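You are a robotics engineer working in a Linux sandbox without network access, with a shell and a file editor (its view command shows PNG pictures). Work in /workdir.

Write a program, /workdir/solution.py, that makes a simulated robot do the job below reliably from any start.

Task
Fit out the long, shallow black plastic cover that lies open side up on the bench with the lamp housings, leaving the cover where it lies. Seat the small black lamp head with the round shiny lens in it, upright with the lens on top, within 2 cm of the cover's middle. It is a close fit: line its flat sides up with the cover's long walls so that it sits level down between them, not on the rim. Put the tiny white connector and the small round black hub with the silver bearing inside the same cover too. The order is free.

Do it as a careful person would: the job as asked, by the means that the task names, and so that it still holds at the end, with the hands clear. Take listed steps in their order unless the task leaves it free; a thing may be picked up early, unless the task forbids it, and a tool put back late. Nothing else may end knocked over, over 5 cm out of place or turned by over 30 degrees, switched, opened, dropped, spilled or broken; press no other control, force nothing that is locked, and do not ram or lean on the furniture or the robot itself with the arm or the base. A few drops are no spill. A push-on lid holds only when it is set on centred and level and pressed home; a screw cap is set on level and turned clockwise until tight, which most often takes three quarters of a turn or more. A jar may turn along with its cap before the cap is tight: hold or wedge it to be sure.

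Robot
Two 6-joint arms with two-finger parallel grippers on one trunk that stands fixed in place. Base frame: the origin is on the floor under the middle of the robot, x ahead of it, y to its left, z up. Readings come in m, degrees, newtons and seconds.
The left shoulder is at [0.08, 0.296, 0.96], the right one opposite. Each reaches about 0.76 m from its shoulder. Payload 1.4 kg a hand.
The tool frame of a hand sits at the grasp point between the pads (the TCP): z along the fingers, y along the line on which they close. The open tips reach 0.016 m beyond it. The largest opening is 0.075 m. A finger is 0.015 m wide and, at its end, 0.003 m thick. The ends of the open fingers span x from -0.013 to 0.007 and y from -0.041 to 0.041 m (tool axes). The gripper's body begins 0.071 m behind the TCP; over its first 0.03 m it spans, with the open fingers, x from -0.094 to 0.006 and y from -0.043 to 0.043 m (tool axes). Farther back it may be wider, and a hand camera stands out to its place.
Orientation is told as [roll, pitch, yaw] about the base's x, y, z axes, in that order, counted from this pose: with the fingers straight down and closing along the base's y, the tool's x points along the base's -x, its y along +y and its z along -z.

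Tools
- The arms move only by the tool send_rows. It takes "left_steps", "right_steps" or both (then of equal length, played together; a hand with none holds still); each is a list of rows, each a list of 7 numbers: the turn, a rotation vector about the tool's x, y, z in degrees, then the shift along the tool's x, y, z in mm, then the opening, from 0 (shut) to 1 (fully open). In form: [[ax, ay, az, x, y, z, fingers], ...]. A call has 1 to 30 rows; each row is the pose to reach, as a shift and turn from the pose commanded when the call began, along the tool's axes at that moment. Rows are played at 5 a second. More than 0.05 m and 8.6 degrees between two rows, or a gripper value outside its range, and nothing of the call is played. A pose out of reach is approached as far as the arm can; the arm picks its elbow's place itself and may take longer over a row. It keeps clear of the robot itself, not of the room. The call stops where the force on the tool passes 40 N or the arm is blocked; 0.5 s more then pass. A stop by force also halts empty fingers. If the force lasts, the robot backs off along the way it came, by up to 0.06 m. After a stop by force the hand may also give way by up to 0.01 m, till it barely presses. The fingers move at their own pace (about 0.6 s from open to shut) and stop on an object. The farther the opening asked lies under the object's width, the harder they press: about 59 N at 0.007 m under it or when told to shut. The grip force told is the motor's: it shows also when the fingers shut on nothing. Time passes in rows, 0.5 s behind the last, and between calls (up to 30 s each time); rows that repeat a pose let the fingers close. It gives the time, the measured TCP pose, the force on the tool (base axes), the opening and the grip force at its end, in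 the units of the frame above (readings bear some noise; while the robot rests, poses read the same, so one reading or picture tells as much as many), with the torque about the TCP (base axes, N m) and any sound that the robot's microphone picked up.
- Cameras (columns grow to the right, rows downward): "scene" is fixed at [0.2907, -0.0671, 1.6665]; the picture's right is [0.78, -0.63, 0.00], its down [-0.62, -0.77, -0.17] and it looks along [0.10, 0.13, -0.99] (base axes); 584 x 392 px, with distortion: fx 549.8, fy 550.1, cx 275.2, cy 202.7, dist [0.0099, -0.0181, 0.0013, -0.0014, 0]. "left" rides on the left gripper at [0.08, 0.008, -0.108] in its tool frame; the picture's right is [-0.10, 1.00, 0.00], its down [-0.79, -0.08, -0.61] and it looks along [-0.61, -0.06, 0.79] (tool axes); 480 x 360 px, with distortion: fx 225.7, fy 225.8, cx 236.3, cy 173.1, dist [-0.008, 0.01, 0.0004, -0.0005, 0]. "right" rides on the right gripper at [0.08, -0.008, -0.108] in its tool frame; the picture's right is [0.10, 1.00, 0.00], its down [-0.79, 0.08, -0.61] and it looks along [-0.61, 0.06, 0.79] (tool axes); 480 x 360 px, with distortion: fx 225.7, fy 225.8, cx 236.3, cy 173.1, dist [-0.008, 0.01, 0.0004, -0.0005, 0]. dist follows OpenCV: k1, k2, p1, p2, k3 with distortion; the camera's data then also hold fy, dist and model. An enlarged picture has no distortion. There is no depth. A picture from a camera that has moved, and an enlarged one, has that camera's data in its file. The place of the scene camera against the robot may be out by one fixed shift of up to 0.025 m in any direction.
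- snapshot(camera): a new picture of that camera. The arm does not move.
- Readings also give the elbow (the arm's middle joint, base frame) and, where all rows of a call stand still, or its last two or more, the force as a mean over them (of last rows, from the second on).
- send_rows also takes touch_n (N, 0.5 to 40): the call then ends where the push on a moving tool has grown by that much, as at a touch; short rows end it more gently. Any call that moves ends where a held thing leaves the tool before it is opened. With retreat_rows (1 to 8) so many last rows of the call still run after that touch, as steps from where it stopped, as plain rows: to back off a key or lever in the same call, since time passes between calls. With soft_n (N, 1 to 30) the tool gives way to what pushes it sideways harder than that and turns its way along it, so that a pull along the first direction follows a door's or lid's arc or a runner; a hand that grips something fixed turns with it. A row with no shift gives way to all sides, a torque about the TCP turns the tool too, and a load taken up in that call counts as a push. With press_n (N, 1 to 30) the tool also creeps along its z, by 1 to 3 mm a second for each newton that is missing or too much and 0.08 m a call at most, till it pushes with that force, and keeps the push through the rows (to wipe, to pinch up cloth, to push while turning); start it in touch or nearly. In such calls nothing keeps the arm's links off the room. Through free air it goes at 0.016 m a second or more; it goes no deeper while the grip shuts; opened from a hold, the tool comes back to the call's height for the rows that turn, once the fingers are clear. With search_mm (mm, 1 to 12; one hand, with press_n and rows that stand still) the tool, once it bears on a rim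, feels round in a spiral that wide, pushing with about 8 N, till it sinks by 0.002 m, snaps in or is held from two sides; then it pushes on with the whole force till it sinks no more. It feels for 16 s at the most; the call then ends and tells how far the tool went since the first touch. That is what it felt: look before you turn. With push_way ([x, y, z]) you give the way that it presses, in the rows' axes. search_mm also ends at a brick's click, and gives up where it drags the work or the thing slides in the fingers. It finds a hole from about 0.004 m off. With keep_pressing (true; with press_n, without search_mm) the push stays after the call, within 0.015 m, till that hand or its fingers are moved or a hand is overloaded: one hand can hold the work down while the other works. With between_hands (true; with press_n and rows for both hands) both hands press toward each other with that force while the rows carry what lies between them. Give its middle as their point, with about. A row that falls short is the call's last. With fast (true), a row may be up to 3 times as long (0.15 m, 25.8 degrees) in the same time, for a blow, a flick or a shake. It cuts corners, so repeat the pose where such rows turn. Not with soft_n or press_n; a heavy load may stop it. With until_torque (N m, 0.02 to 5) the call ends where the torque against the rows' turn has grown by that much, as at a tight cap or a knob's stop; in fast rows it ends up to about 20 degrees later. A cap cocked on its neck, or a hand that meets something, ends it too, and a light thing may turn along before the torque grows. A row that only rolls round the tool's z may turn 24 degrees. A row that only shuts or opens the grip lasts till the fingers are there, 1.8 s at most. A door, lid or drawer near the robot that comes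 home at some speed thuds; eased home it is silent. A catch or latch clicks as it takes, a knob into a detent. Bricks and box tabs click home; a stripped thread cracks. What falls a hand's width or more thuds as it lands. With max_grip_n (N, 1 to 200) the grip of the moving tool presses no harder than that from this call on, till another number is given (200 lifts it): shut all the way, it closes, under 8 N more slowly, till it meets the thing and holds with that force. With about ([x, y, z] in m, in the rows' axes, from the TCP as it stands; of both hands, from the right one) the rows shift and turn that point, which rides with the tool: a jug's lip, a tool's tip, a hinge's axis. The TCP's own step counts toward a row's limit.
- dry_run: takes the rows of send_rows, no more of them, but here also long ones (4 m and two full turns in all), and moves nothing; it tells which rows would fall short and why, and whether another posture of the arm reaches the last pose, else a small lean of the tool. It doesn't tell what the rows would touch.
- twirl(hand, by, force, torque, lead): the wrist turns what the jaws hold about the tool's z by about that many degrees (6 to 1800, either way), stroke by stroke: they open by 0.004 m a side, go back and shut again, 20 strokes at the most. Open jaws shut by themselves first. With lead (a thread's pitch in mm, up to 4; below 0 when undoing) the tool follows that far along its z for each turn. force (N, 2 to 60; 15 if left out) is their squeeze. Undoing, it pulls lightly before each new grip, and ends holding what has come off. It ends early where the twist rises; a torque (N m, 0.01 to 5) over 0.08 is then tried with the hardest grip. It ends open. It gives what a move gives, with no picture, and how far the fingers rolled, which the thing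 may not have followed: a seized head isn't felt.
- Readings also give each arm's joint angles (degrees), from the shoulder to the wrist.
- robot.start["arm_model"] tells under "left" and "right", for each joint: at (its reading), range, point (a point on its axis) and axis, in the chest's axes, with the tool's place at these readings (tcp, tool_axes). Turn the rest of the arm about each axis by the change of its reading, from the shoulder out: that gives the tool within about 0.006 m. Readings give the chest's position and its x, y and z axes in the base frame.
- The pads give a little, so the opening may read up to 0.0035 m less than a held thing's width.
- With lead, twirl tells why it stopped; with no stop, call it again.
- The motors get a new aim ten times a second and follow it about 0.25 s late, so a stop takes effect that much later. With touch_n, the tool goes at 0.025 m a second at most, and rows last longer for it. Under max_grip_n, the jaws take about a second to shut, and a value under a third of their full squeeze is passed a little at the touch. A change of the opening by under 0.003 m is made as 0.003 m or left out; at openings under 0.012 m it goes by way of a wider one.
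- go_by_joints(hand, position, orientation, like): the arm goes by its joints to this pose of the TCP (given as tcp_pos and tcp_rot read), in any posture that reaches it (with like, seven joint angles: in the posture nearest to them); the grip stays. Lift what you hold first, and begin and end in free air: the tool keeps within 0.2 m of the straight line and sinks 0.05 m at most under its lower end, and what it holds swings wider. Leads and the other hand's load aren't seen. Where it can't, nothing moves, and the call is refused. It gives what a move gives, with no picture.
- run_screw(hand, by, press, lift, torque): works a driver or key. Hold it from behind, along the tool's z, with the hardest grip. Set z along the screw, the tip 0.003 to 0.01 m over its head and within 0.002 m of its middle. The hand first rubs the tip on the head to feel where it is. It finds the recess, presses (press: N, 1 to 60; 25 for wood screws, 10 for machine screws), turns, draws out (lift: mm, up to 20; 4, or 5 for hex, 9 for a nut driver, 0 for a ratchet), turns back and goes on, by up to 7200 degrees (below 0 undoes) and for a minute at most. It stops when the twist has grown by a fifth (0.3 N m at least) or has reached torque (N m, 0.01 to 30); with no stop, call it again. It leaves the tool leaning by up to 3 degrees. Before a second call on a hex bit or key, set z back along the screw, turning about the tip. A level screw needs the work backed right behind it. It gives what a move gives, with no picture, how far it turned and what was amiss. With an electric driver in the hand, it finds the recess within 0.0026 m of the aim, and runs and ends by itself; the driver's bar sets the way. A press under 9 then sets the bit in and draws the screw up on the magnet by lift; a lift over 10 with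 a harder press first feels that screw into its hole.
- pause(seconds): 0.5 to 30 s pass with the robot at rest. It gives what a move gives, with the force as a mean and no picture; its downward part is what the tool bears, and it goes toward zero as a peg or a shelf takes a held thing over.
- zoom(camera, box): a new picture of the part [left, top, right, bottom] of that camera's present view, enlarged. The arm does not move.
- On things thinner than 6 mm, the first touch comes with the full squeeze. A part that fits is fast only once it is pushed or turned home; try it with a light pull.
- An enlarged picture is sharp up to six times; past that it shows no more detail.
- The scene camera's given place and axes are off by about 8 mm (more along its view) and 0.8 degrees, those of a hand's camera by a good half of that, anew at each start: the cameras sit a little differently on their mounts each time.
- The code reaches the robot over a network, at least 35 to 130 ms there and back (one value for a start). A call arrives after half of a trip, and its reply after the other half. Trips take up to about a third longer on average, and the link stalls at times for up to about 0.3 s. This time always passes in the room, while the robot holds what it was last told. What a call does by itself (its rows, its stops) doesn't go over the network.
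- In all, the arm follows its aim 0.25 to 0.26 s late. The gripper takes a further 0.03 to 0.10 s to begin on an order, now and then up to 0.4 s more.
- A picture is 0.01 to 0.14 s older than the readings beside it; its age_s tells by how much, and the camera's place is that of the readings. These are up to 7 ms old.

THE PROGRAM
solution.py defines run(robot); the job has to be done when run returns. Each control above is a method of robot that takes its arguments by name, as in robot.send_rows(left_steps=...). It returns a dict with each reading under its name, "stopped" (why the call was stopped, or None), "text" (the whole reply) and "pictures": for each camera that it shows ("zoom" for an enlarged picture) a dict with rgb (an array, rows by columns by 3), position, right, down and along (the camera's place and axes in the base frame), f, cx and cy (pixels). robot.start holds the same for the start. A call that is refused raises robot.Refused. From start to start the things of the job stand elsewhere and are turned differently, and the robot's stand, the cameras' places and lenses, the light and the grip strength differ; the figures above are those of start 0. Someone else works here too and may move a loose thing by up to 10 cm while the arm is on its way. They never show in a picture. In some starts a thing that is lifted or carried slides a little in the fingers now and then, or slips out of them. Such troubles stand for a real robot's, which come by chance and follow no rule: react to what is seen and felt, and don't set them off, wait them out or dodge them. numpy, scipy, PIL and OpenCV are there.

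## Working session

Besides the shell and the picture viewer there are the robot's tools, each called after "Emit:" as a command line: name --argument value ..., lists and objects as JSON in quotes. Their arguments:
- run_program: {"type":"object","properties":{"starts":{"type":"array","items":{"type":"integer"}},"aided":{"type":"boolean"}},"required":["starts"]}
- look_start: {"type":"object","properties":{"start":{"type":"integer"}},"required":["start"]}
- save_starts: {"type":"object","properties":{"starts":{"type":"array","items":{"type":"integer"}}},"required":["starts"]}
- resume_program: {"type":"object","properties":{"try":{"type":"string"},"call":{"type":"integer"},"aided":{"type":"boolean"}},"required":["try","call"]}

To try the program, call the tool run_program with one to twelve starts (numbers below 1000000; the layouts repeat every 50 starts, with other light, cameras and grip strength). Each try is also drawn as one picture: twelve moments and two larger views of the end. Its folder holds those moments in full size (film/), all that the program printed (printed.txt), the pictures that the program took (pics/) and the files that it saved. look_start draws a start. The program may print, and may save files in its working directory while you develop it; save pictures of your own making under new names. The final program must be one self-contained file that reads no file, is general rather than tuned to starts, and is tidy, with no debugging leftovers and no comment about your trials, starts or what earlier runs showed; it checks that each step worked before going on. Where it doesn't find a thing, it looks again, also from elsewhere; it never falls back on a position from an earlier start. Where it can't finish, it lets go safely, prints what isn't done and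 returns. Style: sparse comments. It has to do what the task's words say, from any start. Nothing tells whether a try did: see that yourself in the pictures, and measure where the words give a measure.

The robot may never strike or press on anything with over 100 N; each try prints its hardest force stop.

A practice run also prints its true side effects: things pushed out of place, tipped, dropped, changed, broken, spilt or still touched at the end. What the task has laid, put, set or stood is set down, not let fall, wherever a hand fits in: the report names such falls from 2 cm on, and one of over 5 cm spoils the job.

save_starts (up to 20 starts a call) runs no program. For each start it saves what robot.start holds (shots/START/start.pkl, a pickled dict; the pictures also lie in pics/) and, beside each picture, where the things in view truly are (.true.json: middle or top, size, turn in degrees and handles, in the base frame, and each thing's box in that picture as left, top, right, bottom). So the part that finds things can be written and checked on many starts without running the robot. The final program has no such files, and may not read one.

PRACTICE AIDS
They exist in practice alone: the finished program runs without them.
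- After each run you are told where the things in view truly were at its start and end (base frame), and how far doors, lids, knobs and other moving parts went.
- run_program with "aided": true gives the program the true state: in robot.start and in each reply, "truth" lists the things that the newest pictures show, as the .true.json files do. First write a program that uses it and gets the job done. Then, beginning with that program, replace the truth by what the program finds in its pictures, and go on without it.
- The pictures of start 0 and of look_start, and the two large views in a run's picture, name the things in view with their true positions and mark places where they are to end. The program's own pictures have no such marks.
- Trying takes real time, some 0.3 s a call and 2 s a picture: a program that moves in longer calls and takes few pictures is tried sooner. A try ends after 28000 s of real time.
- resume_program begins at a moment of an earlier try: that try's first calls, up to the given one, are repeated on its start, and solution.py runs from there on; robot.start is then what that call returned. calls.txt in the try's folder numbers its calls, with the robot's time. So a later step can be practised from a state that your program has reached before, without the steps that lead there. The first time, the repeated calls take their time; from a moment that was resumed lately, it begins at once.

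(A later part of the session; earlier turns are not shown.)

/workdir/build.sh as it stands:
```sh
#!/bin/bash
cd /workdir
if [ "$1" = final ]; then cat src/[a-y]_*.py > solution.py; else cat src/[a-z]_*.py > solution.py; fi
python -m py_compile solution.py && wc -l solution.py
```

```bash
cd /workdir; cat src/g_plan.py
```

```text
# ---------------------------------------------------------------- planning

Plan = namedtuple("Plan", "cost arm name hold onto spot via height")
LEANS = np.arange(5, 61, 5) * DEG
FINGERTIP = np.array([6, 0, 16]) * MM
HOVER, OVER_RIM, OVER_LAMP = 100 * MM, 38 * MM, 74 * MM
STAND_FRONT, STAND_TOP = 0.17, 0.82
FOOTPRINTS = {"lamp": [(oblong(28, 28, 4), 56 * MM)], "hub": [(circle(20), 8 * MM), (circle(15), 29 * MM)],
              "connector": [(oblong(9, 6), 6 * MM)]}
# Spots in the cover: x, y and height in mm, and how much is against each.
SPOTS = {"hub": [(x, y, 13, cost) for x, cost in [(-44, 0), (-40, 2)] for y in (-9, 9)] + [(60, 0, 17, 20)],
         "connector": [(x, y, z, cost + 1.5 * (z > 3)) for x, cost in [(-49, 0), (-80, 1), (-15, 1.5), (25, 1.5)]
                       for y in (-17, 17) for z in (3, 12)]}

# The cost of each degree by which a part is tipped on its way.
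TIPPING = {"connector": 0.0, "hub": 0.3, "lamp": 100.0}


def hand_balls(opening):
    """Balls (x, y, z, radius) in the tool frame that fill the fingers, the gripper and the camera."""
    finger = [(3, 1.5, 13, 2), (-6, 2, 12, 2), (2, 3, 0, 4), (-12, 3, 0, 4), (0, 5, -14, 6), (-22, 5, -14, 6),
              (-2, 8, -32, 9), (-40, 8, -32, 9), (-6, 12, -52, 13), (-35, 12, -52, 13), (-65, 12, -52, 13)]
    body = [(x, y, -92, 26) for x in (-20, -70) for y in (-40, 0, 40)]
    body += [(-44, 0, -130, 45), (-44, 0, -180, 62), (80, 0, -108, 22), (45, 0, -118, 20)]
    return np.array([(x, side * (y + opening / MM / 2), z, r) for x, y, z, r in finger for side in (-1, 1)] + body) * MM


def backed_off(arm, T, height, up=(0, 0, 1)):
    """Straight up until the fingers are clear, then also toward the shoulder."""
    azimuth, clear = arm.azimuth_of(T), min(height, 45 * MM)
    onward = np.array([-0.5 * np.cos(azimuth), -0.5 * np.sin(azimuth), 1])
    return shifted(T, clear * np.asarray(up) + (height - clear) * onward)


def gap_to_stand(arm, balls, T):
    """How near the hand comes to the front edge of the robot's own stand."""
    x, _, z = apply(arm.as_read(T), balls[:, :3]).T
    return (np.hypot(np.maximum(x - STAND_FRONT, 0), np.maximum(z - STAND_TOP, 0)) - balls[:, 3]).min()


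def grasp(name, T, heading, lean):
    heading, behind = heading - yaw_of(T), (7 - 10 * lean) * MM
    tip = np.array([-behind * np.cos(heading), -behind * np.sin(heading), GRIPS[name].tips])
    return T @ tool_pose(tip, heading, lean) @ pose(position=-FINGERTIP)


def extra_width(name, hold):
    """The connector is wider between the fingers when they take it by its ends."""
    return 7 * MM * (name == "connector" and abs(hold[0, 1]) > 0.7)


def crowding(gap):
    return np.inf if gap < 1 * MM else 2 * (3 * MM / gap) ** 2


class Planner:
    """Picks the hand, the grasp, the spot and the way for one part."""

    def __init__(self, scene, name):
        self.scene, self.name, self.grip = scene, name, GRIPS[name]
        cover = scene.things["cover"]
        walls = COARSE.outline(cover, oblong(99, 34, 20, 4)) & ~COARSE.outline(cover, oblong(96, 31, 17, 4))
        bosses = COARSE.outline(cover, circle(19, 60)) & ~COARSE.outline(cover, circle(16, 60))
        bosses |= COARSE.outline(cover, circle(4, -70))
        masks = [(walls, RIM), (bosses, RING), (COARSE.outline(cover, oblong(50, 0, x=-15)), RIB)]
        masks += [(grown(scene.housings.mask, 8), 0.21), (scene.bench.coloured, 21 * MM)]
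        masks += [(COARSE.outline(T, outline), top + T[2, 3] - BENCH) for other, T in scene.things.items()
                  if other not in (name, "cover") for outline, top in FOOTPRINTS[other]]
        self.gaps = np.dstack([gaps_to(mask) for mask, _ in masks])
        self.tops = BENCH + np.array([top for _, top in masks])
        self.corners = np.insert(np.concatenate(SHAPES[name].solids), 3, 0, axis=1)

    def gap(self, balls, poses, with_cover=True):
        points = np.array([apply(T, balls[:, :3]) for T in poses])
        across, above = COARSE.read(self.gaps, points), points[..., 2:] - self.tops
        gaps = np.where(across > 0, np.hypot(across, np.maximum(above, 0)), above)[..., 0 if with_cover else 3:].min(-1)
        gaps = np.where(balls[:, 3] > 15 * MM, np.minimum(gaps, points[..., 2] - BENCH), gaps)
        return (gaps - balls[:, 3]).min()

    def effort(self, arm, tool, opening):
        """The cost of bringing the hand to a pose and away from it."""
        way = [backed_off(arm, tool, height) for height in (0, 15 * MM, 45 * MM, HOVER)]
        hardest = arm.strain(tool)
        if hardest > 1.2:
            return np.inf
        way += [between(way[-1], arm.station(arm.azimuth_of(tool)), share) for share in (0.25, 0.5)]
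        hardest = max(hardest, arm.strain(way[2]) - 0.2)
        camera = tool @ arm.mount
        rays = np.array([(u, v, 1) for u in np.linspace(-0.9, 0.9, 7) for v in (-0.7, -0.5, -0.3)]) @ camera[:3, :3].T
        ground = camera[:3, 3] + rays * (BENCH - camera[2, 3]) / np.minimum(rays[:, 2:], -0.01)
        blind = max(0.0, 1 - 2 * COARSE.read(self.scene.bench.usable, ground).mean())
        failed = sum(distance(T, tool) < 25 * MM and np.linalg.norm(turn_between(T, tool)) < 12 * DEG
                     for T in self.scene.mishaps)
        balls = hand_balls(opening)
        tight = crowding(self.gap(balls, way)) + crowding(gap_to_stand(arm, balls, tool) / 4)
        return 2 * hardest**2 + tight + blind**2 + 2 * failed

    def headings(self, arm, T, square):
        if square:
            return yaw_of(T) + np.arange(4) * np.pi / 2
        return arm.azimuth_of(T) + np.arange(-75, 76, 15) * DEG

    def pickup(self, arm, T, lean):
        """The best grasp with that lean, and its cost."""
        options = []
        for k, heading in enumerate(self.headings(arm, T, self.name != "hub")):
            tool = grasp(self.name, T, heading, lean)
            cost = self.effort(arm, tool, self.grip.opening + extra_width(self.name, inverse(T) @ tool))
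            if self.name == "connector":
                cost += 2.5 * (k % 2) + (lean / (25 * DEG)) ** 2
            options.append((cost, tool))
        return min(options, key=first)

    def seats(self):
        """Places in the cover, each with its cost."""
        scene = self.scene
        if self.name == "lamp":
            hub = scene.in_cover(scene.things["hub"])[0, 3] / MM if scene.is_done("hub") else -44
            spots = [(np.clip((hub + 60) / 2, 0, 10) if hub < 0 else 0, 0, RIB / MM, 0)]
        else:
            spots = SPOTS[self.name]
        if self.name == "hub":
            spots = [(x, y, z, cost + 4 * scene.overhang(np.sign(y))) for x, y, z, cost in spots]
        if self.name == "hub" and scene.is_done("connector"):
            # The hub is not to lie on the connector.
            beneath = scene.in_cover(scene.things["connector"])[:2, 3] / MM
            spots = [(x, y, z, cost + 4 * (np.hypot(*beneath - (x, y)) < 20)) for x, y, z, cost in spots]
        return [(cost, scene.things["cover"] @ upright(x * MM, y * MM, 0, z * MM)) for x, y, z, cost in spots]

    def stopovers(self, arms):
        """Free places on the mat from which the cover is easier to reach."""
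        inland, found = shrunk(self.scene.bench.mat, 20), []
        for x in np.arange(0.34, 0.56, 0.03):
            for y in np.arange(-0.12, 0.2, 0.03):
                T = upright(x, y, 0)
                if COARSE.read(inland, T[:3, 3]) and distance(T, self.scene.things[self.name]) > 0.06:
                    hard = sum(arm.strain(grasp(self.name, T, arm.azimuth_of(T), 30 * DEG)) ** 2 for arm in arms)
                    near = crowding((self.gap(self.corners, [T]) - 15 * MM) / 5)
                    found.append((np.inf if self.scene.is_inside(T) else hard + near + distance(T, self.scene.things["cover"]), T))
        return sorted(found, key=first)[:6]

    def landings(self, arm, lean, places, hold):
        opening = self.grip.width + extra_width(self.name, hold) + self.grip.release
        for cost, T in places:
            for k, heading in enumerate(self.headings(arm, T, self.name == "lamp")):
                tool = grasp(self.name, T, heading, lean)
                effort = self.effort(arm, tool, opening)
                if np.isfinite(effort):
                    snug = self.gap(self.corners, [tool @ inverse(hold)], with_cover=self.name == "connector") + 3 * MM
                    # Fingers on the lamp head's wall sides steady it as they open.
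                    yield cost + effort + crowding(snug) + 2 * (self.name == "lamp" and k % 2), tool

    def way(self, arm, start, end, hold):
        """The cheapest way of carrying the part: its cost, a pose on the way, and the height."""
        sideways = np.cross(end[:3, 3] - start[:3, 3], (0, 0, 1)) / (distance(start, end) + 1e-6)
        balls, options = hand_balls(self.grip.width), []
        for height in (OVER_RIM, OVER_LAMP):
            ends = [raised(T, BENCH + height - (T @ inverse(hold))[2, 3]) for T in (start, end)]
            for share, offset in [(0.5, 0)] + [(s, o) for s in (0.2, 0.5, 0.8) for o in (-0.12, -0.06, 0.06, 0.12)]:
                via = shifted(between(*ends, share), offset * sideways)
                tools = list(steps_along([ends[0], via, ends[1]], 20 * MM, 15 * DEG))
                loads = [T @ inverse(hold) for T in tools]
                gap = min(self.gap(balls, tools), self.gap(self.corners, loads))
                off_mat = 1 - COARSE.read(self.scene.bench.mat, [T[:3, 3] for T in loads]).mean()
                cost = crowding(gap / 2) + arm.strain(via) ** 2 + 3 * abs(offset) + 3 * off_mat + 2.5 * (height > OVER_RIM)
                options.append((cost, via @ inverse(hold), height))
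        return min(options, key=first)

    def best(self, arms, thing, places, onto):
        pairs = []
        for arm in arms:
            pickups = [self.pickup(arm, thing, lean) for lean in LEANS]
            for lean in LEANS:
                tipping = TIPPING[self.name] * abs(LEANS - lean) / DEG
                effort, start = min(((cost + extra, T) for (cost, T), extra in zip(pickups, tipping)), key=first)
                if effort < 100:
                    ends = sorted(self.landings(arm, lean, places, inverse(thing) @ start), key=first)
                    pairs += [(effort + cost + ((lean / DEG - 22) / 22) ** 2, arm, start, end) for cost, end in ends[:2]]
        plans = []
        for cost, arm, start, end in sorted(pairs, key=first)[:6]:
            if not plans or cost < min(plan.cost for plan in plans) - 0.4:
                hold = inverse(thing) @ start
                toil, via, height = self.way(arm, start, end, hold)
                spot = end @ inverse(hold)
                plans.append(Plan(cost + toil, arm, self.name, hold, onto, self.scene.in_cover(spot) if onto else spot, via, height))
        return min((plan for plan in plans if np.isfinite(plan.cost)), key=lambda plan: plan.cost, default=None)


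def cheapest(scene, arms, name):
    """The cost of bringing a part in, directly or by way of a stopover, and the first step of that."""
    planner, thing = Planner(scene, name), scene.things[name]
    direct = planner.best(arms, thing, planner.seats(), "cover")
    options = [(direct.cost if direct else np.inf, direct)]
    if options[0][0] > 5:
        relay = planner.best(arms, thing, planner.stopovers(arms), None)
        onward = relay and planner.best(arms, relay.spot, planner.seats(), "cover")
        if onward:
            options.append((relay.cost + onward.cost + 2, relay))
    return min(options, key=first)


def next_plan(scene, arms, names):
    """The first part that is easy to bring in, else the least hard one."""
    options = [(np.inf, None)]
    for name in names:
        cost, plan = cheapest(scene, arms, name)
        if plan and name == "lamp" and len(names) > 1:
            # The lamp head goes first only if the others are then easier to bring in.
            later = copy(scene)
            later.things = dict(scene.things, lamp=scene.things["cover"] @ upright(8 * MM, 0, 0, RIB))
            cost = min(100, 2 + max(cheapest(later, arms, other)[0] for other in names[:-1]))
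        options.append((cost, plan))
        if cost < 8:
            break
    return min(options, key=first)[1]
```

```bash
cd /workdir; cat src/h_job.py src/z_debug.py
```

```text
# ---------------------------------------------------------------- the job

TO_WALL, OFF_WALL = 7 * MM, 4 * DEG
# The height from which a part may be let go in the cover.
LOW_ENOUGH = {"connector": 16 * MM, "hub": 20 * MM, "lamp": 18.5 * MM}
TRUE_ENOUGH = {"connector": 5 * DEG, "hub": 3 * DEG, "lamp": 2.2 * DEG}


class Errand:
    """One part taken by one hand to one place."""

    def __init__(self, scene, plan):
        self.scene, self.plan, self.arm, self.name = scene, plan, plan.arm, plan.name
        self.grip, self.surveyed, self.origin = GRIPS[plan.name], dict(scene.things), None
        self.aim = scene.things[plan.name] @ plan.hold

    def look(self, landmark=None, insist=False):
        """Corrects the hand's pose, the load's seat in it and the landmark's place from one picture."""
        view = self.arm.look(self.scene.bench, self.scene.shapes())
        if landmark:
            leeway = spread(yaw=0.3, across=0.6) if landmark == "cover" else self.scene.leeway(landmark)
            wider = leeway + spread(yaw=1, across=2) if landmark == "cover" else self.scene.leeway(landmark, 3)
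            score = self.sight(view, landmark, self.surveyed[landmark], [leeway, wider])
            # The hand and its load may hide most of the cover.
            if score < (0.33 * insist if landmark == "cover" else CONVINCING[landmark]):
                raise Setback(f"the {landmark} is not where it was")
        # The connector has no room to slide, and its white is lost against a light background.
        if self.arm.load in ("hub", "lamp"):
            self.check_load(view, spread(across=1, height=4), gain=0.1)

    def sight(self, view, name, T, leeways):
        """Looks for a thing near T, and farther from it unless it is plainly there. Tells its score."""
        near = view if name == "cover" else close_up(self.arm.robot, self.arm.hand, view, SHAPES[name], T, 20 * MM)
        doubt, fits = recentred(view.doubt, T[:3, 3] - view.eye), []
        for leeway in leeways:
            seen, score = fit(near, name, T, leeway + doubt, self.arm.in_the_way() + self.scene.shapes(but=name))
            fits.append((score - 0.04 * len(fits), seen, leeway))
            if score > 0.62:
                break
        score, seen, leeway = max(fits, key=first)
        if score >= CONVINCING[name]:
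            # The surprise is shared between the thing and the camera, by how unsure each was.
            surprise = np.r_[turn_between(T, seen), seen[:3, 3] - T[:3, 3]]
            self.scene.things[name] = nudged(T, leeway @ np.linalg.solve(leeway + doubt, surprise))
            view.T = self.scene.things[name] @ inverse(seen) @ view.T
            self.arm.correct(view.T @ inverse(self.arm.mount))
        return max(score, 0.0)

    def check_load(self, view, sliding, gain):
        """Follows the load where it has clearly slid in the fingers."""
        arm, T = self.arm, self.arm.pose @ self.arm.grip
        near = close_up(arm.robot, arm.hand, view, SHAPES[self.name], T, 12 * MM)
        (_, still), (seen, slid) = (fit(near, self.name, T, cov, arm.in_the_way()[:1])
                                    for cov in (spread(across=0.4, height=0.4), sliding))
        if slid > max(still + gain, CONVINCING[self.name] + 0.1):
            arm.grip = inverse(arm.pose) @ seen

    @property
    def point(self):
        """The point of the hand that has to get to the goal: the load's foot, or else the fingertips."""
        return self.arm.grip[:3, 3] if self.arm.load else FINGERTIP

    def miss(self, goal):
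        return apply(goal(), self.point) - apply(self.arm.pose, self.point)

    def steer(self, goal, landmark, within, above=4 * MM):
        """Moves to a goal that each look may change, until the hand is there or a little above."""
        for attempt in range(7):
            miss, askew = self.miss(goal), np.linalg.norm(turn_between(goal(), self.arm.pose))
            aside, patience = np.hypot(*miss[:2]), 1 + attempt / 6
            if attempt > 2 and aside > 15 * MM:
                break
            on_level = -above < miss[2] / patience < 3 * MM
            if aside > 6 * MM or (attempt < 3 and askew > TRUE_ENOUGH[self.name]) or not on_level:
                self.arm.follow([goal()], free=attempt == 0)
            elif aside > within * patience:
                self.arm.trim(self.point, miss)
            else:
                return
            self.look(landmark)
        raise Setback(f"the {self.arm.hand} hand does not get to its place")

    def sink(self, goal, landmark):
        """Lowers the hand to a goal at which it rests on something. Tells how far above it stays."""
        for push in (1.5 * MM, 4 * MM):
            self.arm.follow([shifted(self.arm.pose, self.miss(goal) - (0, 0, push))], GENTLE, free=False)
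            self.look(landmark)
            if self.miss(goal)[2] > -1.5 * MM:
                break
        return -self.miss(goal)[2]

    def pick_up(self):
        arm, name, things = self.arm, self.name, self.scene.things

        def goal(height=0.0):
            return lambda: backed_off(arm, things[name] @ self.plan.hold, height, things[name][:3, 2])

        arm.swing_to(arm.azimuth_of(goal()()))
        opening = self.grip.opening + extra_width(name, self.plan.hold)
        arm.set_jaws(opening)
        self.look()
        arm.follow([goal(HOVER)()], BRISK)
        self.look(name)
        self.steer(goal(HEIGHT[name] - self.grip.tips + 15 * MM), name, 2.5 * MM, above=10 * MM)
        if self.grip.tips:
            self.steer(goal(), name, 2 * MM)
        else:
            self.steer(goal(5 * MM), name, 1.2 * MM, above=3 * MM)
            if self.sink(goal(), name) > 4.5 * MM:
                raise Setback(f"the fingers do not get down to the {name}")
            arm.relax()
            # Fingers that shut fast would flick it away.
            for force in (2, 6):
                arm.set_jaws(0, max_grip_n=force)
        arm.set_jaws(0, max_grip_n=self.grip.force)
        if not self.grip.sound[0] < arm.opening < self.grip.sound[1]:
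            arm.set_jaws(opening)
            raise Setback(f"the fingers get no sound grip on the {name}")
        # The closing fingers square and centre the part.
        self.origin = things.pop(name)
        arm.load, arm.grip = name, pose(self.plan.hold[:3, :3].T, (inverse(arm.pose) @ self.origin)[:3, 3] * (1, 0, 1))
        from_cover = self.scene.is_inside(self.origin)
        if not from_cover:
            self.scene.homes[name] = self.origin
        view = arm.look(self.scene.bench, self.scene.shapes())
        self.check_load(view, spread(across=2.5, height=3 if from_cover else 0.5), gain=0.04)

    def carry(self, start, end):
        """Lifts the load clear and brings it over the end, watching it on the way."""
        path = [raised(T, BENCH + self.plan.height - T[2, 3]) for T in (start, self.plan.via, end)]
        for T in [path[0], *steps_along(path, 90 * MM, 45 * DEG)]:
            self.arm.follow([T @ inverse(self.arm.grip)])
            self.look()

    def bringing(self, spot, shift=(0, 0, 0)):
        """The goal of the hand that has its load at a spot."""
        return lambda: shifted(spot(), shift) @ inverse(self.arm.grip)

    def set_on_bench(self, T):
        self.steer(self.bringing(lambda: T, (0, 0, 15 * MM)), None, 4 * MM, above=15 * MM)
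        self.sink(self.bringing(lambda: T), None)

    def set_in_cover(self):
        def at(spot, shift=(0, 0, 0)):
            return self.bringing(lambda: self.scene.things["cover"] @ shifted(spot, shift))

        def height():
            return (self.arm.pose @ self.arm.grip)[2, 3] - BENCH

        self.look("cover", insist=True)
        spot, side = self.plan.spot, np.zeros(3)
        if self.name == "lamp":
            # On the narrow rib it stays level only against a long wall, toward which it tips a little.
            near = np.sign(self.scene.in_cover(pose(position=arm_base(self.arm.hand)))[1, 3])
            side[1] = -near if self.scene.overhang(near) > self.scene.overhang(-near) + 0.3 else near
            spot = nudged(spot, (side[1] * OFF_WALL, 0, 0, 0, 0, 0))
        goal = at(spot, side * TO_WALL)
        for _ in range(3):
            self.steer(at(spot, (0, 0, RIM + 10 * MM - spot[2, 3])), "cover", 1.2 * MM, above=10 * MM)
            inside = at(spot, (0, 0, RING - spot[2, 3]))
            self.arm.follow([shifted(self.arm.pose, self.miss(inside))], GENTLE, free=False)
            self.look("cover")
            self.adjust(goal if height() < RIM - 1.5 * MM else inside)
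            self.sink(goal if height() < RIM - 1.5 * MM else at(spot), "cover")
            if height() < max(LOW_ENOUGH[self.name], spot[2, 3] + 3 * MM):
                if self.name == "lamp":
                    self.adjust(goal)
                return
        raise Setback(f"the {self.name} does not go down into its place")

    def adjust(self, goal):
        if np.hypot(*self.miss(goal)[:2]) > 1.5 * MM:
            self.arm.trim(self.point, self.miss(goal))
            self.look("cover")

    def let_go(self):
        arm = self.arm
        self.scene.things[self.name] = arm.pose @ arm.grip
        arm.load = None
        if self.name != "lamp":
            arm.relax()
        arm.set_jaws(arm.opening + self.grip.release)

    def run(self):
        plan = self.plan
        self.pick_up()
        spot = self.scene.things[plan.onto] @ plan.spot if plan.onto else plan.spot
        self.carry(self.origin, spot)
        self.aim = spot @ plan.hold
        if plan.onto:
            self.set_in_cover()
        else:
            self.set_on_bench(spot)
        self.let_go()

    def give_up(self):
        """Takes a part that is still in the hand back to its place on the bench, or at least sets it down."""
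        arm = self.arm
        self.scene.mishaps.append(self.aim)
        with noting_trouble(arm.robot):
            if arm.load and self.name in self.scene.homes:
                home = upright(*self.scene.homes[self.name][:2, 3], yaw_of(self.origin))
                self.carry(arm.pose @ arm.grip, home)
                self.set_on_bench(home)
                self.let_go()
        with noting_trouble(arm.robot):
            if arm.load:
                here = arm.pose @ arm.grip
                self.sink(self.bringing(lambda: here, (0, 0, BENCH - here[2, 3])), None)
        if arm.load:
            self.let_go()

    def withdraw(self):
        arm, scene, name = self.arm, self.scene, self.name
        for _ in range(3):
            with noting_trouble(arm.robot):
                if arm.pose[2, 3] < BENCH + 0.1:
                    arm.follow([backed_off(arm, arm.pose, height) for height in (45 * MM, 70 * MM)])
                    if name in scene.things and self.origin is not None and scene.is_inside(scene.things[name]):
                        scene.things[name] = scene.settled(name, scene.things[name])
                        leeways = [NEARLY[name] + spread(tilt=k, across=k, height=k / 2) for k in (3, 7)]
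                        self.sight(arm.look(scene.bench, scene.shapes()), name, scene.things[name], leeways)
                return arm.park()


@contextmanager
def noting_trouble(robot):
    try:
        yield
    except (Setback, robot.Refused) as trouble:
        print(trouble)


class Job:
    def __init__(self, robot):
        self.robot, self.scene, self.arms = robot, Scene(robot), [Arm(robot, hand) for hand in SIDE]

    def left_to_do(self):
        return [name for name in PARTS if not self.scene.is_done(name)]

    def look_round(self, azimuths):
        """Sees the housings, and whatever the scene camera missed, from above the bench."""
        scene = self.scene
        for arm in self.arms:
            for azimuth in azimuths:
                arm.swing_to(azimuth * DEG * -SIDE[arm.hand])
                view = arm.look(scene.bench, scene.shapes())
                scene.housings.add(view, scene.bench, arm.hidden_in(view, scene.shapes()))
                if scene.missing():
                    sharp = mosaic(self.robot, arm.hand, 2)
                    sharp.T = view.T
                    for name in scene.missing():
                        scene.update(sharp, name, arm.in_the_way())
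            arm.park()

    def prepare(self):
        for arm in self.arms:
            arm.park()
            arm.calibrate()
        self.scene.survey()
        self.look_round((10, 40))

    def take_step(self):
        if self.scene.missing():
            self.look_round((-15, 10, 35, 55))
        names = [name for name in self.left_to_do() if name in self.scene.things]
        plan = next_plan(self.scene, self.arms, names) if "cover" in self.scene.things else None
        if plan is None:
            return False
        errand = Errand(self.scene, plan)
        try:
            errand.run()
        except (Setback, self.robot.Refused) as trouble:
            print(trouble)
            errand.give_up()
        errand.withdraw()
        self.scene.survey()
        if plan.name == "lamp" and self.scene.is_inside(self.scene.things.get("lamp", pose())):
            # Seating it anew seldom gets it much more level, so each round asks a little less.
            self.scene.level_enough = min(self.scene.level_enough + 1 * DEG, 10 * DEG)
        return True


def run(robot):
    job = Job(robot)
    with noting_trouble(robot):
        job.prepare()
        for _ in range(12):
            if not job.left_to_do() or not job.take_step():
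                break
    print("not done: " + ", ".join(job.left_to_do()) if job.left_to_do() else "done")




# ================================================================ DEBUG (not in the final program)
import pickle, time, traceback
np.set_printoptions(suppress=True, precision=1, linewidth=200)
_LOG = open("log.txt", "w"); _PICS = []; _STATE = {"t": 0, "truth": {}}
_NAMES = {'black yoke cover': 'cover', 'lamp head': 'lamp', 'red-dot spindle hub': 'hub', 'dropped connector': 'connector', 'insulating tape': 'tape'}
def log(*a):
    _LOG.write("%6.1f " % _STATE["t"] + " ".join(str(x) for x in a) + "\n"); _LOG.flush()
def ps(T):
    return "%s r%s" % (T[:3, 3] * 1000 - [0, 0, 750], Rotation.from_matrix(T[:3, :3]).as_euler("xyz", degrees=True))
def ts(T):
    return "%s r%s" % (T[:3, 3] * 1000 - [0, 0, 750], np.degrees(angles_of(T)))
def _keep(view, items, label):
    im = (255 * (np.clip(view.rgb[:, :, ::-1], 0, 255) / 255.) ** 0.7).astype(np.uint8).copy()
    _PICS.append(dict(label=label, jpg=cv2.imencode(".jpg", np.clip(view.rgb[:, :, ::-1], 0, 255).astype(np.uint8), [1, 95])[1], f=view.f, centre=view.centre, T=view.T, doubt=view.doubt, times=view.times, items=items))
    return len(_PICS) - 1
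class _Robot:
    def __init__(s, r): s._r = r
    def __getattr__(s, n):
        f = getattr(s._r, n)
        if not callable(f) or n == "Refused": return f
        def g(**k):
            r = f(**k)
            _STATE["t"] = r.get("t", _STATE["t"]); _STATE["last"] = r; _STATE["calls"] = _STATE.get("calls", 0) + 1
            for t in r.get("truth", []) or []:
                if t["name"] in _NAMES: _STATE["truth"][_NAMES[t["name"]]] = t
            if r.get("stopped"): log("STOPPED", r["stopped"])
            if r.get("sound") or r.get("sounds"): log("SOUND", r.get("sound"), r.get("sounds"))
            return r
        return g
def _tr(name):
    t = _STATE["truth"].get(name)
    if t is None: return ""
    c = _STATE["truth"].get("cover"); rel = ""
    if c and name != "cover":
        p = apply(inverse(upright(*c["centre"][:2], c["yaw"] * DEG)), t["centre"]) * 1000
        if abs(p[0]) < 110 and abs(p[1]) < 45: rel = " rel %s" % p
    return "| true %s yaw %s tilt %s z %s%s" % (np.array(t["centre"][:2]) * 1000, t["yaw"], t["tilt"], np.array(t["foot_top_z"]) * 1000 - 750, rel)
def _wrap(owner, name, after):
    f = owner[name] if isinstance(owner, dict) else getattr(owner, name)
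    def g(*a, **k):
        r = f(*a, **k); after(r, *a, **k); return r
    if isinstance(owner, dict): owner[name] = g
    else: setattr(owner, name, g)
def _after_fit(r, view, name, T, cov, others=()):
    if _STATE.get("finding"):
        _STATE["finding"].append(round(float(r[1]), 2)); return
    k = _keep(view, [(name, T, r[0], cov)], "%s %.2f" % (name, r[1])) if view.times == 1 else -1
    if k >= 0: _PICS[k]["others"] = [(sh.solids, W) for sh, W in others]
    log("   fit #%d %s %.2f %s moved %s %s" % (k, name, r[1], ps(r[0]), (r[0][:3, 3] - T[:3, 3]) * 1000, _tr(name)))
_wrap(globals(), "fit", _after_fit)
_find = Scene.find
def _dfind(s, view, name, *a, **k):
    _STATE["finding"] = [0]; r = _find(s, view, name, *a, **k)
    log("  find", name, sorted(_STATE["finding"])[::-1][:7], None if r[0] is None else ps(r[0]), _tr(name)); _STATE["finding"] = None
    return r
Scene.find = _dfind
_wrap(globals(), "mosaic", lambda r, *a: log("mosaic #%d" % _keep(r, [], "mosaic")))
_locate = locate
def locate(view, bench, hidden):
    before = view.T; ok = _locate(view, bench, hidden)
    k = -1 if ok else _keep(view, [], "locate failed")
    log("  locate", ok, k, "shift", (view.T[:3, 3] - before[:3, 3]) * 1000, "turn", np.degrees(turn_between(before, view.T)), "sd", np.sqrt(np.diag(view.doubt)) / [DEG, DEG, DEG, MM, MM, MM])
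    return ok
def _after_follow(r, arm, path, *a, **k):
    log(" move #%d" % _STATE["calls"], arm.hand[0], ts(path[-1]), "miss", (arm.pose[:3, 3] - path[-1][:3, 3]) * 1000, np.degrees(turn_between(path[-1], arm.pose)), "open %.1f" % (arm.opening * 1000), "F", _STATE["last"].get(arm.hand + "_wrist_force"))
_wrap(Arm, "follow", _after_follow)
_wrap(Arm, "trim", lambda r, arm, p, sh: log(" trim", sh * 1000))
_wrap(Arm, "set_jaws", lambda r, arm, o, **k: log(" jaws", o, arm.opening, _STATE["last"].get(arm.hand + "_finger_force")))
_wrap(Arm, "calibrate", lambda r, arm: log("calibrate", arm.hand, r, arm.mount[:3, 3] * 1000))
_wrap(Errand, "sink", lambda r, *a: log(" sink short %.1f" % (r * 1000)))
_wrap(Errand, "let_go", lambda r, e: log("LETGO", e.name, ps(raised(e.scene.in_cover(e.scene.things[e.name]), 0.75)), _tr(e.name)))
_wrap(Errand, "check_load", lambda r, e, *a, **k: log("   grip", e.arm.grip[:3, 3] * 1000, "in cover", ps(raised(e.scene.in_cover(e.arm.pose @ e.arm.grip), 0.75))))
def _after_survey(r, s):
    log("survey", {n: bool(s.is_done(n)) for n in PARTS}, "rise", s.camera_rise)
    for n, T in s.things.items(): log("   ", n, ps(T), ps(raised(s.in_cover(T), 0.75)) if "cover" in s.things else "", _tr(n))
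_wrap(Scene, "survey", _after_survey)
def _after_plan(p, scene, arms, *a):
    if p is None: return log("NO PLAN")
    G = scene.things[p.name] @ p.hold
    log("PLAN", p.name, p.arm.hand, "cost %.1f" % p.cost, ts(G), p.onto, p.spot[:3, 3] * 1000, "height", p.height, "via", p.via[:2, 3])
    _STATE.setdefault("maps", []).append(dict(things=dict(scene.things), housings=np.packbits(scene.housings.mask), mat=np.packbits(scene.bench.mat), usable=np.packbits(scene.bench.usable), coloured=np.packbits(scene.bench.coloured), arms=[(a.twist, a.offset, a.mount) for a in arms]))
_wrap(globals(), "next_plan", _after_plan)
_wrap(Planner, "best", lambda r, p, arms, thing, places, onto: log("  option", p.name, onto, r and "%s %.1f %s" % (r.arm.hand, r.cost, r.spot[:3, 3] * 1000)))
_print = print
def print(*a):
    log("PRINT", *a); _print("%.0f" % _STATE["t"], *a)
_run = run
def run(robot):
    t0 = time.time()
    try:
        _run(_Robot(robot))
    except Exception:
        log(traceback.format_exc()); _print(traceback.format_exc()[-600:])
    finally:
        for n in ("cover",) + PARTS: log("END", n, _tr(n))
        log("real", time.time() - t0, "calls", _STATE.get("calls"))
        pickle.dump(dict(pics=_PICS, maps=_STATE.get("maps")), open("log.pkl", "wb"))
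```

```bash
cd /workdir; ./build.sh; cat dev/sm.sh; cat dev/rel.py | head -40
```

```text
1697 solution.py
#!/bin/bash
# summary of runs: sm.sh 016
for d in /workdir/runs/$1_start*; do echo "== $(basename $d)"; grep -h "PLAN\|PRINT\|LETGO\|STOPPED\|SOUND\|END\|real\|Error" $d/log.txt | sed 's/  */ /g; s/\[ /[/g; s/ \]/]/g; s/connector/con/' | awk '/PLAN/{print $1,$2,$3,$4,$6,$10,$11,$12,$13,$14,$15,$16,$18; next} /END cover/{next} {print}' | sed 's/| true \[[^]]*\]//' | cut -c1-150; done
import sys,re,numpy as np
for d in sys.argv[1:]:
  L=open(d+'/log.txt').read().split('\n')
  for i,l in enumerate(L):
    if 'LETGO lamp' in l and 'rel' in l:
        prev=[x for x in L[i-60:i] if (' lamp ' in x and 'rel' in x) or ' move #' in x or 'trim' in x]
        out=[];last=None
        for x in prev:
            if ' move #' in x: last='M'
            elif 'trim' in x: last='T'
            elif last:
                t=re.search(r'tilt (\d+) z \[\s*([\d.]+)',x);r=re.search(r'rel \[(.*)\]',x).group(1).split()
                out.append('%s y%4.1f t%s z%s'%(last,float(r[1]),t.group(1),t.group(2)[:-1]));last=None
        t=re.search(r'tilt (\d+)',l);r=re.search(r'rel \[(.*)\]',l).group(1).split()
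        mv=[x for x in prev if ' move #' in x][-1]
        hd=float(re.search(r'r\[(.*?)\]',mv).group(1).split()[2]);cy=float(re.findall(r'cover .*?r\[(.*?)\]',[x for x in L[:i] if 'fit' in x and ' cover ' in x][-1])[0].split()[2])
        print(d[5:].ljust(12),' | '.join(out[-4:]),'=> y',r[1],'t',t.group(1),'along' if abs(np.cos(np.radians(hd-cy)))>.7 else 'across',re.search(r'F (.*)',mv).group(1))
```

Emit:
run_program --starts '[7,34,9,5,8,11,14,17,18,19,21,22]' --aided true

```text
start 7: the program ran to its end; ended at 350 s after 331 calls; force stops 0; side effects: none; picture: runs/028_start7/film.png
truly, at the start (base frame, m): lamp head middle [0.321, 0.052, 0.778], turned 136.0 degrees; black yoke cover middle [0.542, -0.032, 0.761], turned 65.0 degrees; dropped connector middle [0.413, -0.125, 0.753], turned -65.0 degrees; red-dot spindle hub middle [0.401, 0.197, 0.761], turned 17.0 degrees; insulating tape middle [0.347, 0.148, 0.759], turned 45.0 degrees; red-dot hub bearing middle [0.401, 0.197, 0.775], slid to 0.0 (shut 0.0, open 0.007); black lamp housing middle [0.678, 0.131, 0.845], turned 31.0 degrees
truly, at the end (base frame, m): lamp head middle [0.541, -0.017, 0.793], turned 155.0 degrees; black yoke cover middle [0.541, -0.031, 0.761], turned 65.0 degrees; dropped connector middle [0.508, -0.069, 0.757], turned 161.0 degrees; red-dot spindle hub middle [0.535, -0.077, 0.77], turned -50.0 degrees
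truly, parts that move: red-dot hub bearing slides from 0 (shut) to 7 (open) mm: 0 at the start, 0 to 0 on the way, 0 at the end
218 the lamp is not where it was
349 done

start 34: the program ran to its end; ended at 447 s after 462 calls; force stops 0; side effects: none; picture: runs/028_start34/film.png
truly, at the start (base frame, m): lamp head middle [0.33, 0.09, 0.778], turned -132.0 degrees; black yoke cover middle [0.465, -0.113, 0.761], turned -45.0 degrees; dropped connector middle [0.378, 0.015, 0.753], turned -83.0 degrees; red-dot spindle hub middle [0.454, 0.15, 0.761], turned 108.0 degrees; insulating tape middle [0.382, 0.184, 0.759], turned 45.0 degrees; red-dot hub bearing middle [0.454, 0.15, 0.775], slid to 0.0 (shut 0.0, open 0.007); black lamp housing middle [0.713, 0.167, 0.845], turned 31.0 degrees
truly, at the end (base frame, m): lamp head middle [0.479, -0.114, 0.79], turned 136.0 degrees; black yoke cover middle [0.467, -0.111, 0.761], turned -44.0 degrees; dropped connector middle [0.443, -0.065, 0.757], turned -133.0 degrees; red-dot spindle hub middle [0.425, -0.089, 0.77], turned 54.0 degrees; black lamp housing middle [0.63, 0.564, 0.845], turned 55.0 degrees; insulating tape middle [0.382, 0.184, 0.759], turned 45.0 degrees
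truly, parts that move: red-dot hub bearing slides from 0 (shut) to 7 (open) mm: 0 at the start, 0 to 0 on the way, 0 at the end
446 done

start 9: the program ran to its end; ended at 300 s after 297 calls; force stops 0; side effects: none; picture: runs/028_start9/film.png
truly, at the start (base frame, m): lamp head middle [0.39, 0.023, 0.778], turned -4.0 degrees; black yoke cover middle [0.534, -0.079, 0.761], turned -93.0 degrees; dropped connector middle [0.332, 0.059, 0.753], turned 68.0 degrees; red-dot spindle hub middle [0.455, 0.158, 0.761], turned 56.0 degrees; insulating tape middle [0.347, 0.148, 0.759], turned 45.0 degrees; red-dot hub bearing middle [0.455, 0.158, 0.775], slid to 0.0 (shut 0.0, open 0.007); black lamp housing middle [0.678, 0.131, 0.845], turned 31.0 degrees; black lamp housing middle [0.595, 0.529, 0.845], turned 55.0 degrees
truly, at the end (base frame, m): lamp head middle [0.526, -0.084, 0.791], turned -5.0 degrees; black yoke cover middle [0.532, -0.078, 0.761], turned -94.0 degrees; dropped connector middle [0.519, -0.031, 0.757], turned 0.0 degrees; red-dot spindle hub middle [0.548, -0.036, 0.77], turned 85.0 degrees; black lamp housing middle [0.595, 0.529, 0.845], turned 55.0 degrees; insulating tape middle [0.347, 0.148, 0.759], turned 45.0 degrees
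truly, parts that move: red-dot hub bearing slides from 0 (shut) to 7 (open) mm: 0 at the start, 0 to 0 on the way, 0 at the end
299 done

start 5: the program ran to its end; ended at 292 s after 270 calls; force stops 0; side effects: none; picture: runs/028_start5/film.png
truly, at the start (base frame, m): lamp head middle [0.439, 0.012, 0.778], turned 149.0 degrees; black yoke cover middle [0.582, -0.084, 0.761], turned 62.0 degrees; dropped connector middle [0.364, -0.018, 0.753], turned -56.0 degrees; red-dot spindle hub middle [0.586, 0.175, 0.761], turned 155.0 degrees; insulating tape middle [0.417, 0.148, 0.759], turned 45.0 degrees; red-dot hub bearing middle [0.586, 0.175, 0.775], slid to 0.0 (shut 0.0, open 0.007)
truly, at the end (base frame, m): lamp head middle [0.582, -0.073, 0.791], turned 152.0 degrees; black yoke cover middle [0.582, -0.084, 0.761], turned 62.0 degrees; dropped connector middle [0.548, -0.121, 0.757], turned 156.0 degrees; red-dot spindle hub middle [0.574, -0.129, 0.77], turned -76.0 degrees; black lamp housing middle [0.665, 0.529, 0.845], turned 55.0 degrees
truly, parts that move: red-dot hub bearing slides from 0 (shut) to 7 (open) mm: 0 at the start, 0 to 0 on the way, 0 at the end
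292 done

start 8: the program ran to its end; ended at 237 s after 221 calls; force stops 0; side effects: none; picture: runs/028_start8/film.png
truly, at the start (base frame, m): lamp head middle [0.344, -0.009, 0.778], turned -144.0 degrees; black yoke cover middle [0.527, -0.082, 0.761], turned 25.0 degrees; dropped connector middle [0.4, -0.048, 0.753], turned -13.0 degrees; red-dot spindle hub middle [0.446, 0.105, 0.761], turned 25.0 degrees; insulating tape middle [0.347, 0.148, 0.759], turned 45.0 degrees; red-dot hub bearing middle [0.446, 0.105, 0.775], slid to 0.0 (shut 0.0, open 0.007); black lamp housing middle [0.678, 0.131, 0.845], turned 31.0 degrees
truly, at the end (base frame, m): lamp head middle [0.538, -0.084, 0.791], turned -156.0 degrees; black yoke cover middle [0.528, -0.083, 0.761], turned 24.0 degrees; dropped connector middle [0.476, -0.089, 0.757], turned 102.0 degrees; red-dot spindle hub middle [0.493, -0.114, 0.77], turned -25.0 degrees; black lamp housing middle [0.595, 0.529, 0.845], turned 55.0 degrees; insulating tape middle [0.347, 0.148, 0.759], turned 45.0 degrees
truly, parts that move: red-dot hub bearing slides from 0 (shut) to 7 (open) mm: 0 at the start, 0 to 0 on the way, 0 at the end
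236 done

start 11: the program ran to its end; ended at 235 s after 218 calls; force stops 0; side effects: none; picture: runs/028_start11/film.png
truly, at the start (base frame, m): lamp head middle [0.431, 0.083, 0.778], turned 56.0 degrees; black yoke cover middle [0.513, -0.084, 0.761], turned 136.0 degrees; dropped connector middle [0.347, -0.09, 0.75], turned 26.0 degrees; red-dot spindle hub middle [0.503, 0.056, 0.761], turned 37.0 degrees; red-dot hub bearing middle [0.503, 0.056, 0.775], slid to 0.0 (shut 0.0, open 0.007); black lamp housing middle [0.595, 0.529, 0.845], turned 55.0 degrees; insulating tape middle [0.347, 0.148, 0.759], turned 45.0 degrees
truly, at the end (base frame, m): lamp head middle [0.502, -0.083, 0.791], turned -43.0 degrees; black yoke cover middle [0.512, -0.085, 0.761], turned 137.0 degrees; dropped connector middle [0.539, -0.128, 0.757], turned 50.0 degrees; red-dot spindle hub middle [0.554, -0.104, 0.77], turned 34.0 degrees
truly, parts that move: red-dot hub bearing slides from 0 (shut) to 7 (open) mm: 0 at the start, 0 to 0 on the way, 0 at the end
234 done

start 14: the program ran to its end; ended at 327 s after 317 calls; force stops 0; side effects: none; picture: runs/028_start14/film.png
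truly, at the start (base frame, m): lamp head middle [0.403, 0.024, 0.778], turned -6.0 degrees; black yoke cover middle [0.552, 0.01, 0.761], turned 137.0 degrees; dropped connector middle [0.38, -0.079, 0.753], turned 149.0 degrees; red-dot spindle hub middle [0.45, 0.149, 0.761], turned 17.0 degrees; insulating tape middle [0.347, 0.148, 0.759], turned 45.0 degrees; red-dot hub bearing middle [0.45, 0.149, 0.775], slid to 0.0 (shut 0.0, open 0.007); black lamp housing middle [0.678, 0.131, 0.845], turned 31.0 degrees; black lamp housing middle [0.595, 0.529, 0.845], turned 55.0 degrees
truly, at the end (base frame, m): lamp head middle [0.546, 0.008, 0.791], turned 47.0 degrees; black yoke cover middle [0.552, 0.01, 0.761], turned 137.0 degrees; dropped connector middle [0.575, -0.037, 0.757], turned -136.0 degrees; red-dot spindle hub middle [0.595, -0.011, 0.77], turned 33.0 degrees
truly, parts that move: red-dot hub bearing slides from 0 (shut) to 7 (open) mm: 0 at the start, 0 to 0 on the way, 0 at the end
142 the hub is not where it was
326 done

start 17: the program ran to its end; ended at 231 s after 215 calls; force stops 0; side effects: none; picture: runs/028_start17/film.png
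truly, at the start (base frame, m): lamp head middle [0.393, 0.041, 0.778], turned 131.0 degrees; black yoke cover middle [0.481, -0.11, 0.761], turned -132.0 degrees; dropped connector middle [0.377, -0.077, 0.753], turned 154.0 degrees; red-dot spindle hub middle [0.474, 0.128, 0.761], turned -90.0 degrees; black lamp housing middle [0.595, 0.529, 0.845], turned 55.0 degrees; insulating tape middle [0.347, 0.148, 0.759], turned 45.0 degrees; red-dot hub bearing middle [0.474, 0.128, 0.775], slid to 0.0 (shut 0.0, open 0.007)
truly, at the end (base frame, m): lamp head middle [0.471, -0.111, 0.791], turned 138.0 degrees; black yoke cover middle [0.48, -0.11, 0.761], turned -132.0 degrees; dropped connector middle [0.502, -0.065, 0.757], turned 133.0 degrees; red-dot spindle hub middle [0.518, -0.088, 0.77], turned -63.0 degrees; insulating tape middle [0.347, 0.148, 0.759], turned 45.0 degrees
truly, parts that move: red-dot hub bearing slides from 0 (shut) to 7 (open) mm: 0 at the start, 0 to 0 on the way, 0 at the end
230 done

start 18: the program ran to its end; ended at 296 s after 281 calls; force stops 0; side effects: none; picture: runs/028_start18/film.png
truly, at the start (base frame, m): lamp head middle [0.309, 0.052, 0.778], turned -158.0 degrees; black yoke cover middle [0.515, -0.115, 0.761], turned 14.0 degrees; dropped connector middle [0.358, -0.053, 0.753], turned 5.0 degrees; red-dot spindle hub middle [0.419, 0.087, 0.761], turned -67.0 degrees; insulating tape middle [0.347, 0.148, 0.759], turned 45.0 degrees; red-dot hub bearing middle [0.419, 0.087, 0.775], slid to 0.0 (shut 0.0, open 0.007)
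truly, at the end (base frame, m): lamp head middle [0.522, -0.108, 0.791], turned 104.0 degrees; black yoke cover middle [0.516, -0.114, 0.761], turned 15.0 degrees; dropped connector middle [0.473, -0.144, 0.757], turned 95.0 degrees; red-dot spindle hub middle [0.468, -0.112, 0.77], turned -179.0 degrees; black lamp housing middle [0.595, 0.529, 0.845], turned 55.0 degrees
truly, parts that move: red-dot hub bearing slides from 0 (shut) to 7 (open) mm: 0 at the start, 0 to 0 on the way, 0 at the end
295 done

start 19: the program ran to its end; ended at 243 s after 232 calls; force stops 0; side effects: none; picture: runs/028_start19/film.png
truly, at the start (base frame, m): lamp head middle [0.301, 0.008, 0.778], turned -103.0 degrees; black yoke cover middle [0.561, -0.06, 0.761], turned 89.0 degrees; dropped connector middle [0.429, -0.148, 0.753], turned 113.0 degrees; red-dot spindle hub middle [0.468, 0.209, 0.761], turned -153.0 degrees; insulating tape middle [0.347, 0.148, 0.759], turned 45.0 degrees; red-dot hub bearing middle [0.468, 0.209, 0.775], slid to 0.0 (shut 0.0, open 0.007)
truly, at the end (base frame, m): lamp head middle [0.552, -0.056, 0.791], turned -91.0 degrees; black yoke cover middle [0.558, -0.06, 0.761], turned 89.0 degrees; dropped connector middle [0.54, -0.108, 0.757], turned -175.0 degrees; red-dot spindle hub middle [0.571, -0.104, 0.77], turned 173.0 degrees; black lamp housing middle [0.595, 0.529, 0.845], turned 55.0 degrees
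truly, parts that move: red-dot hub bearing slides from 0 (shut) to 7 (open) mm: 0 at the start, 0 to 0 on the way, 0 at the end
242 done

start 21: the program ran to its end; ended at 287 s after 258 calls; force stops 0; side effects: none; picture: runs/028_start21/film.png
truly, at the start (base frame, m): lamp head middle [0.337, 0.021, 0.778], turned 166.0 degrees; black yoke cover middle [0.568, -0.049, 0.761], turned 111.0 degrees; dropped connector middle [0.444, -0.161, 0.753], turned -118.0 degrees; red-dot spindle hub middle [0.434, 0.228, 0.761], turned -143.0 degrees; insulating tape middle [0.347, 0.148, 0.759], turned 45.0 degrees; red-dot hub bearing middle [0.434, 0.228, 0.775], slid to 0.0 (shut 0.0, open 0.007); black lamp housing middle [0.678, 0.131, 0.845], turned 31.0 degrees
truly, at the end (base frame, m): lamp head middle [0.56, -0.043, 0.791], turned -159.0 degrees; black yoke cover middle [0.567, -0.049, 0.761], turned 111.0 degrees; dropped connector middle [0.568, -0.101, 0.757], turned 22.0 degrees; red-dot spindle hub middle [0.596, -0.085, 0.77], turned -175.0 degrees; insulating tape middle [0.347, 0.148, 0.759], turned 45.0 degrees
truly, parts that move: red-dot hub bearing slides from 0 (shut) to 7 (open) mm: 0 at the start, 0 to 0 on the way, 0 at the end
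81 the connector is not where it was
286 done

start 22: the program ran to its end; ended at 344 s after 352 calls; force stops 0; side effects: none; picture: runs/028_start22/film.png
truly, at the start (base frame, m): lamp head middle [0.363, 0.119, 0.778], turned 25.0 degrees; black yoke cover middle [0.467, -0.005, 0.761], turned 47.0 degrees; dropped connector middle [0.456, 0.088, 0.753], turned -141.0 degrees; red-dot spindle hub middle [0.536, 0.305, 0.761], turned 126.0 degrees; insulating tape middle [0.347, 0.219, 0.759], turned 45.0 degrees; red-dot hub bearing middle [0.536, 0.305, 0.775], slid to 0.0 (shut 0.0, open 0.007); black lamp housing middle [0.678, 0.202, 0.845], turned 31.0 degrees
truly, at the end (base frame, m): lamp head middle [0.468, 0.004, 0.791], turned 47.0 degrees; black yoke cover middle [0.467, -0.004, 0.761], turned 47.0 degrees; dropped connector middle [0.423, -0.03, 0.757], turned 136.0 degrees; red-dot spindle hub middle [0.445, -0.048, 0.77], turned 93.0 degrees; black lamp housing middle [0.595, 0.6, 0.845], turned 55.0 degrees; insulating tape middle [0.347, 0.219, 0.759], turned 45.0 degrees
truly, parts that move: red-dot hub bearing slides from 0 (shut) to 7 (open) mm: 0 at the start, 0 to 0 on the way, 0 at the end
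343 done
```

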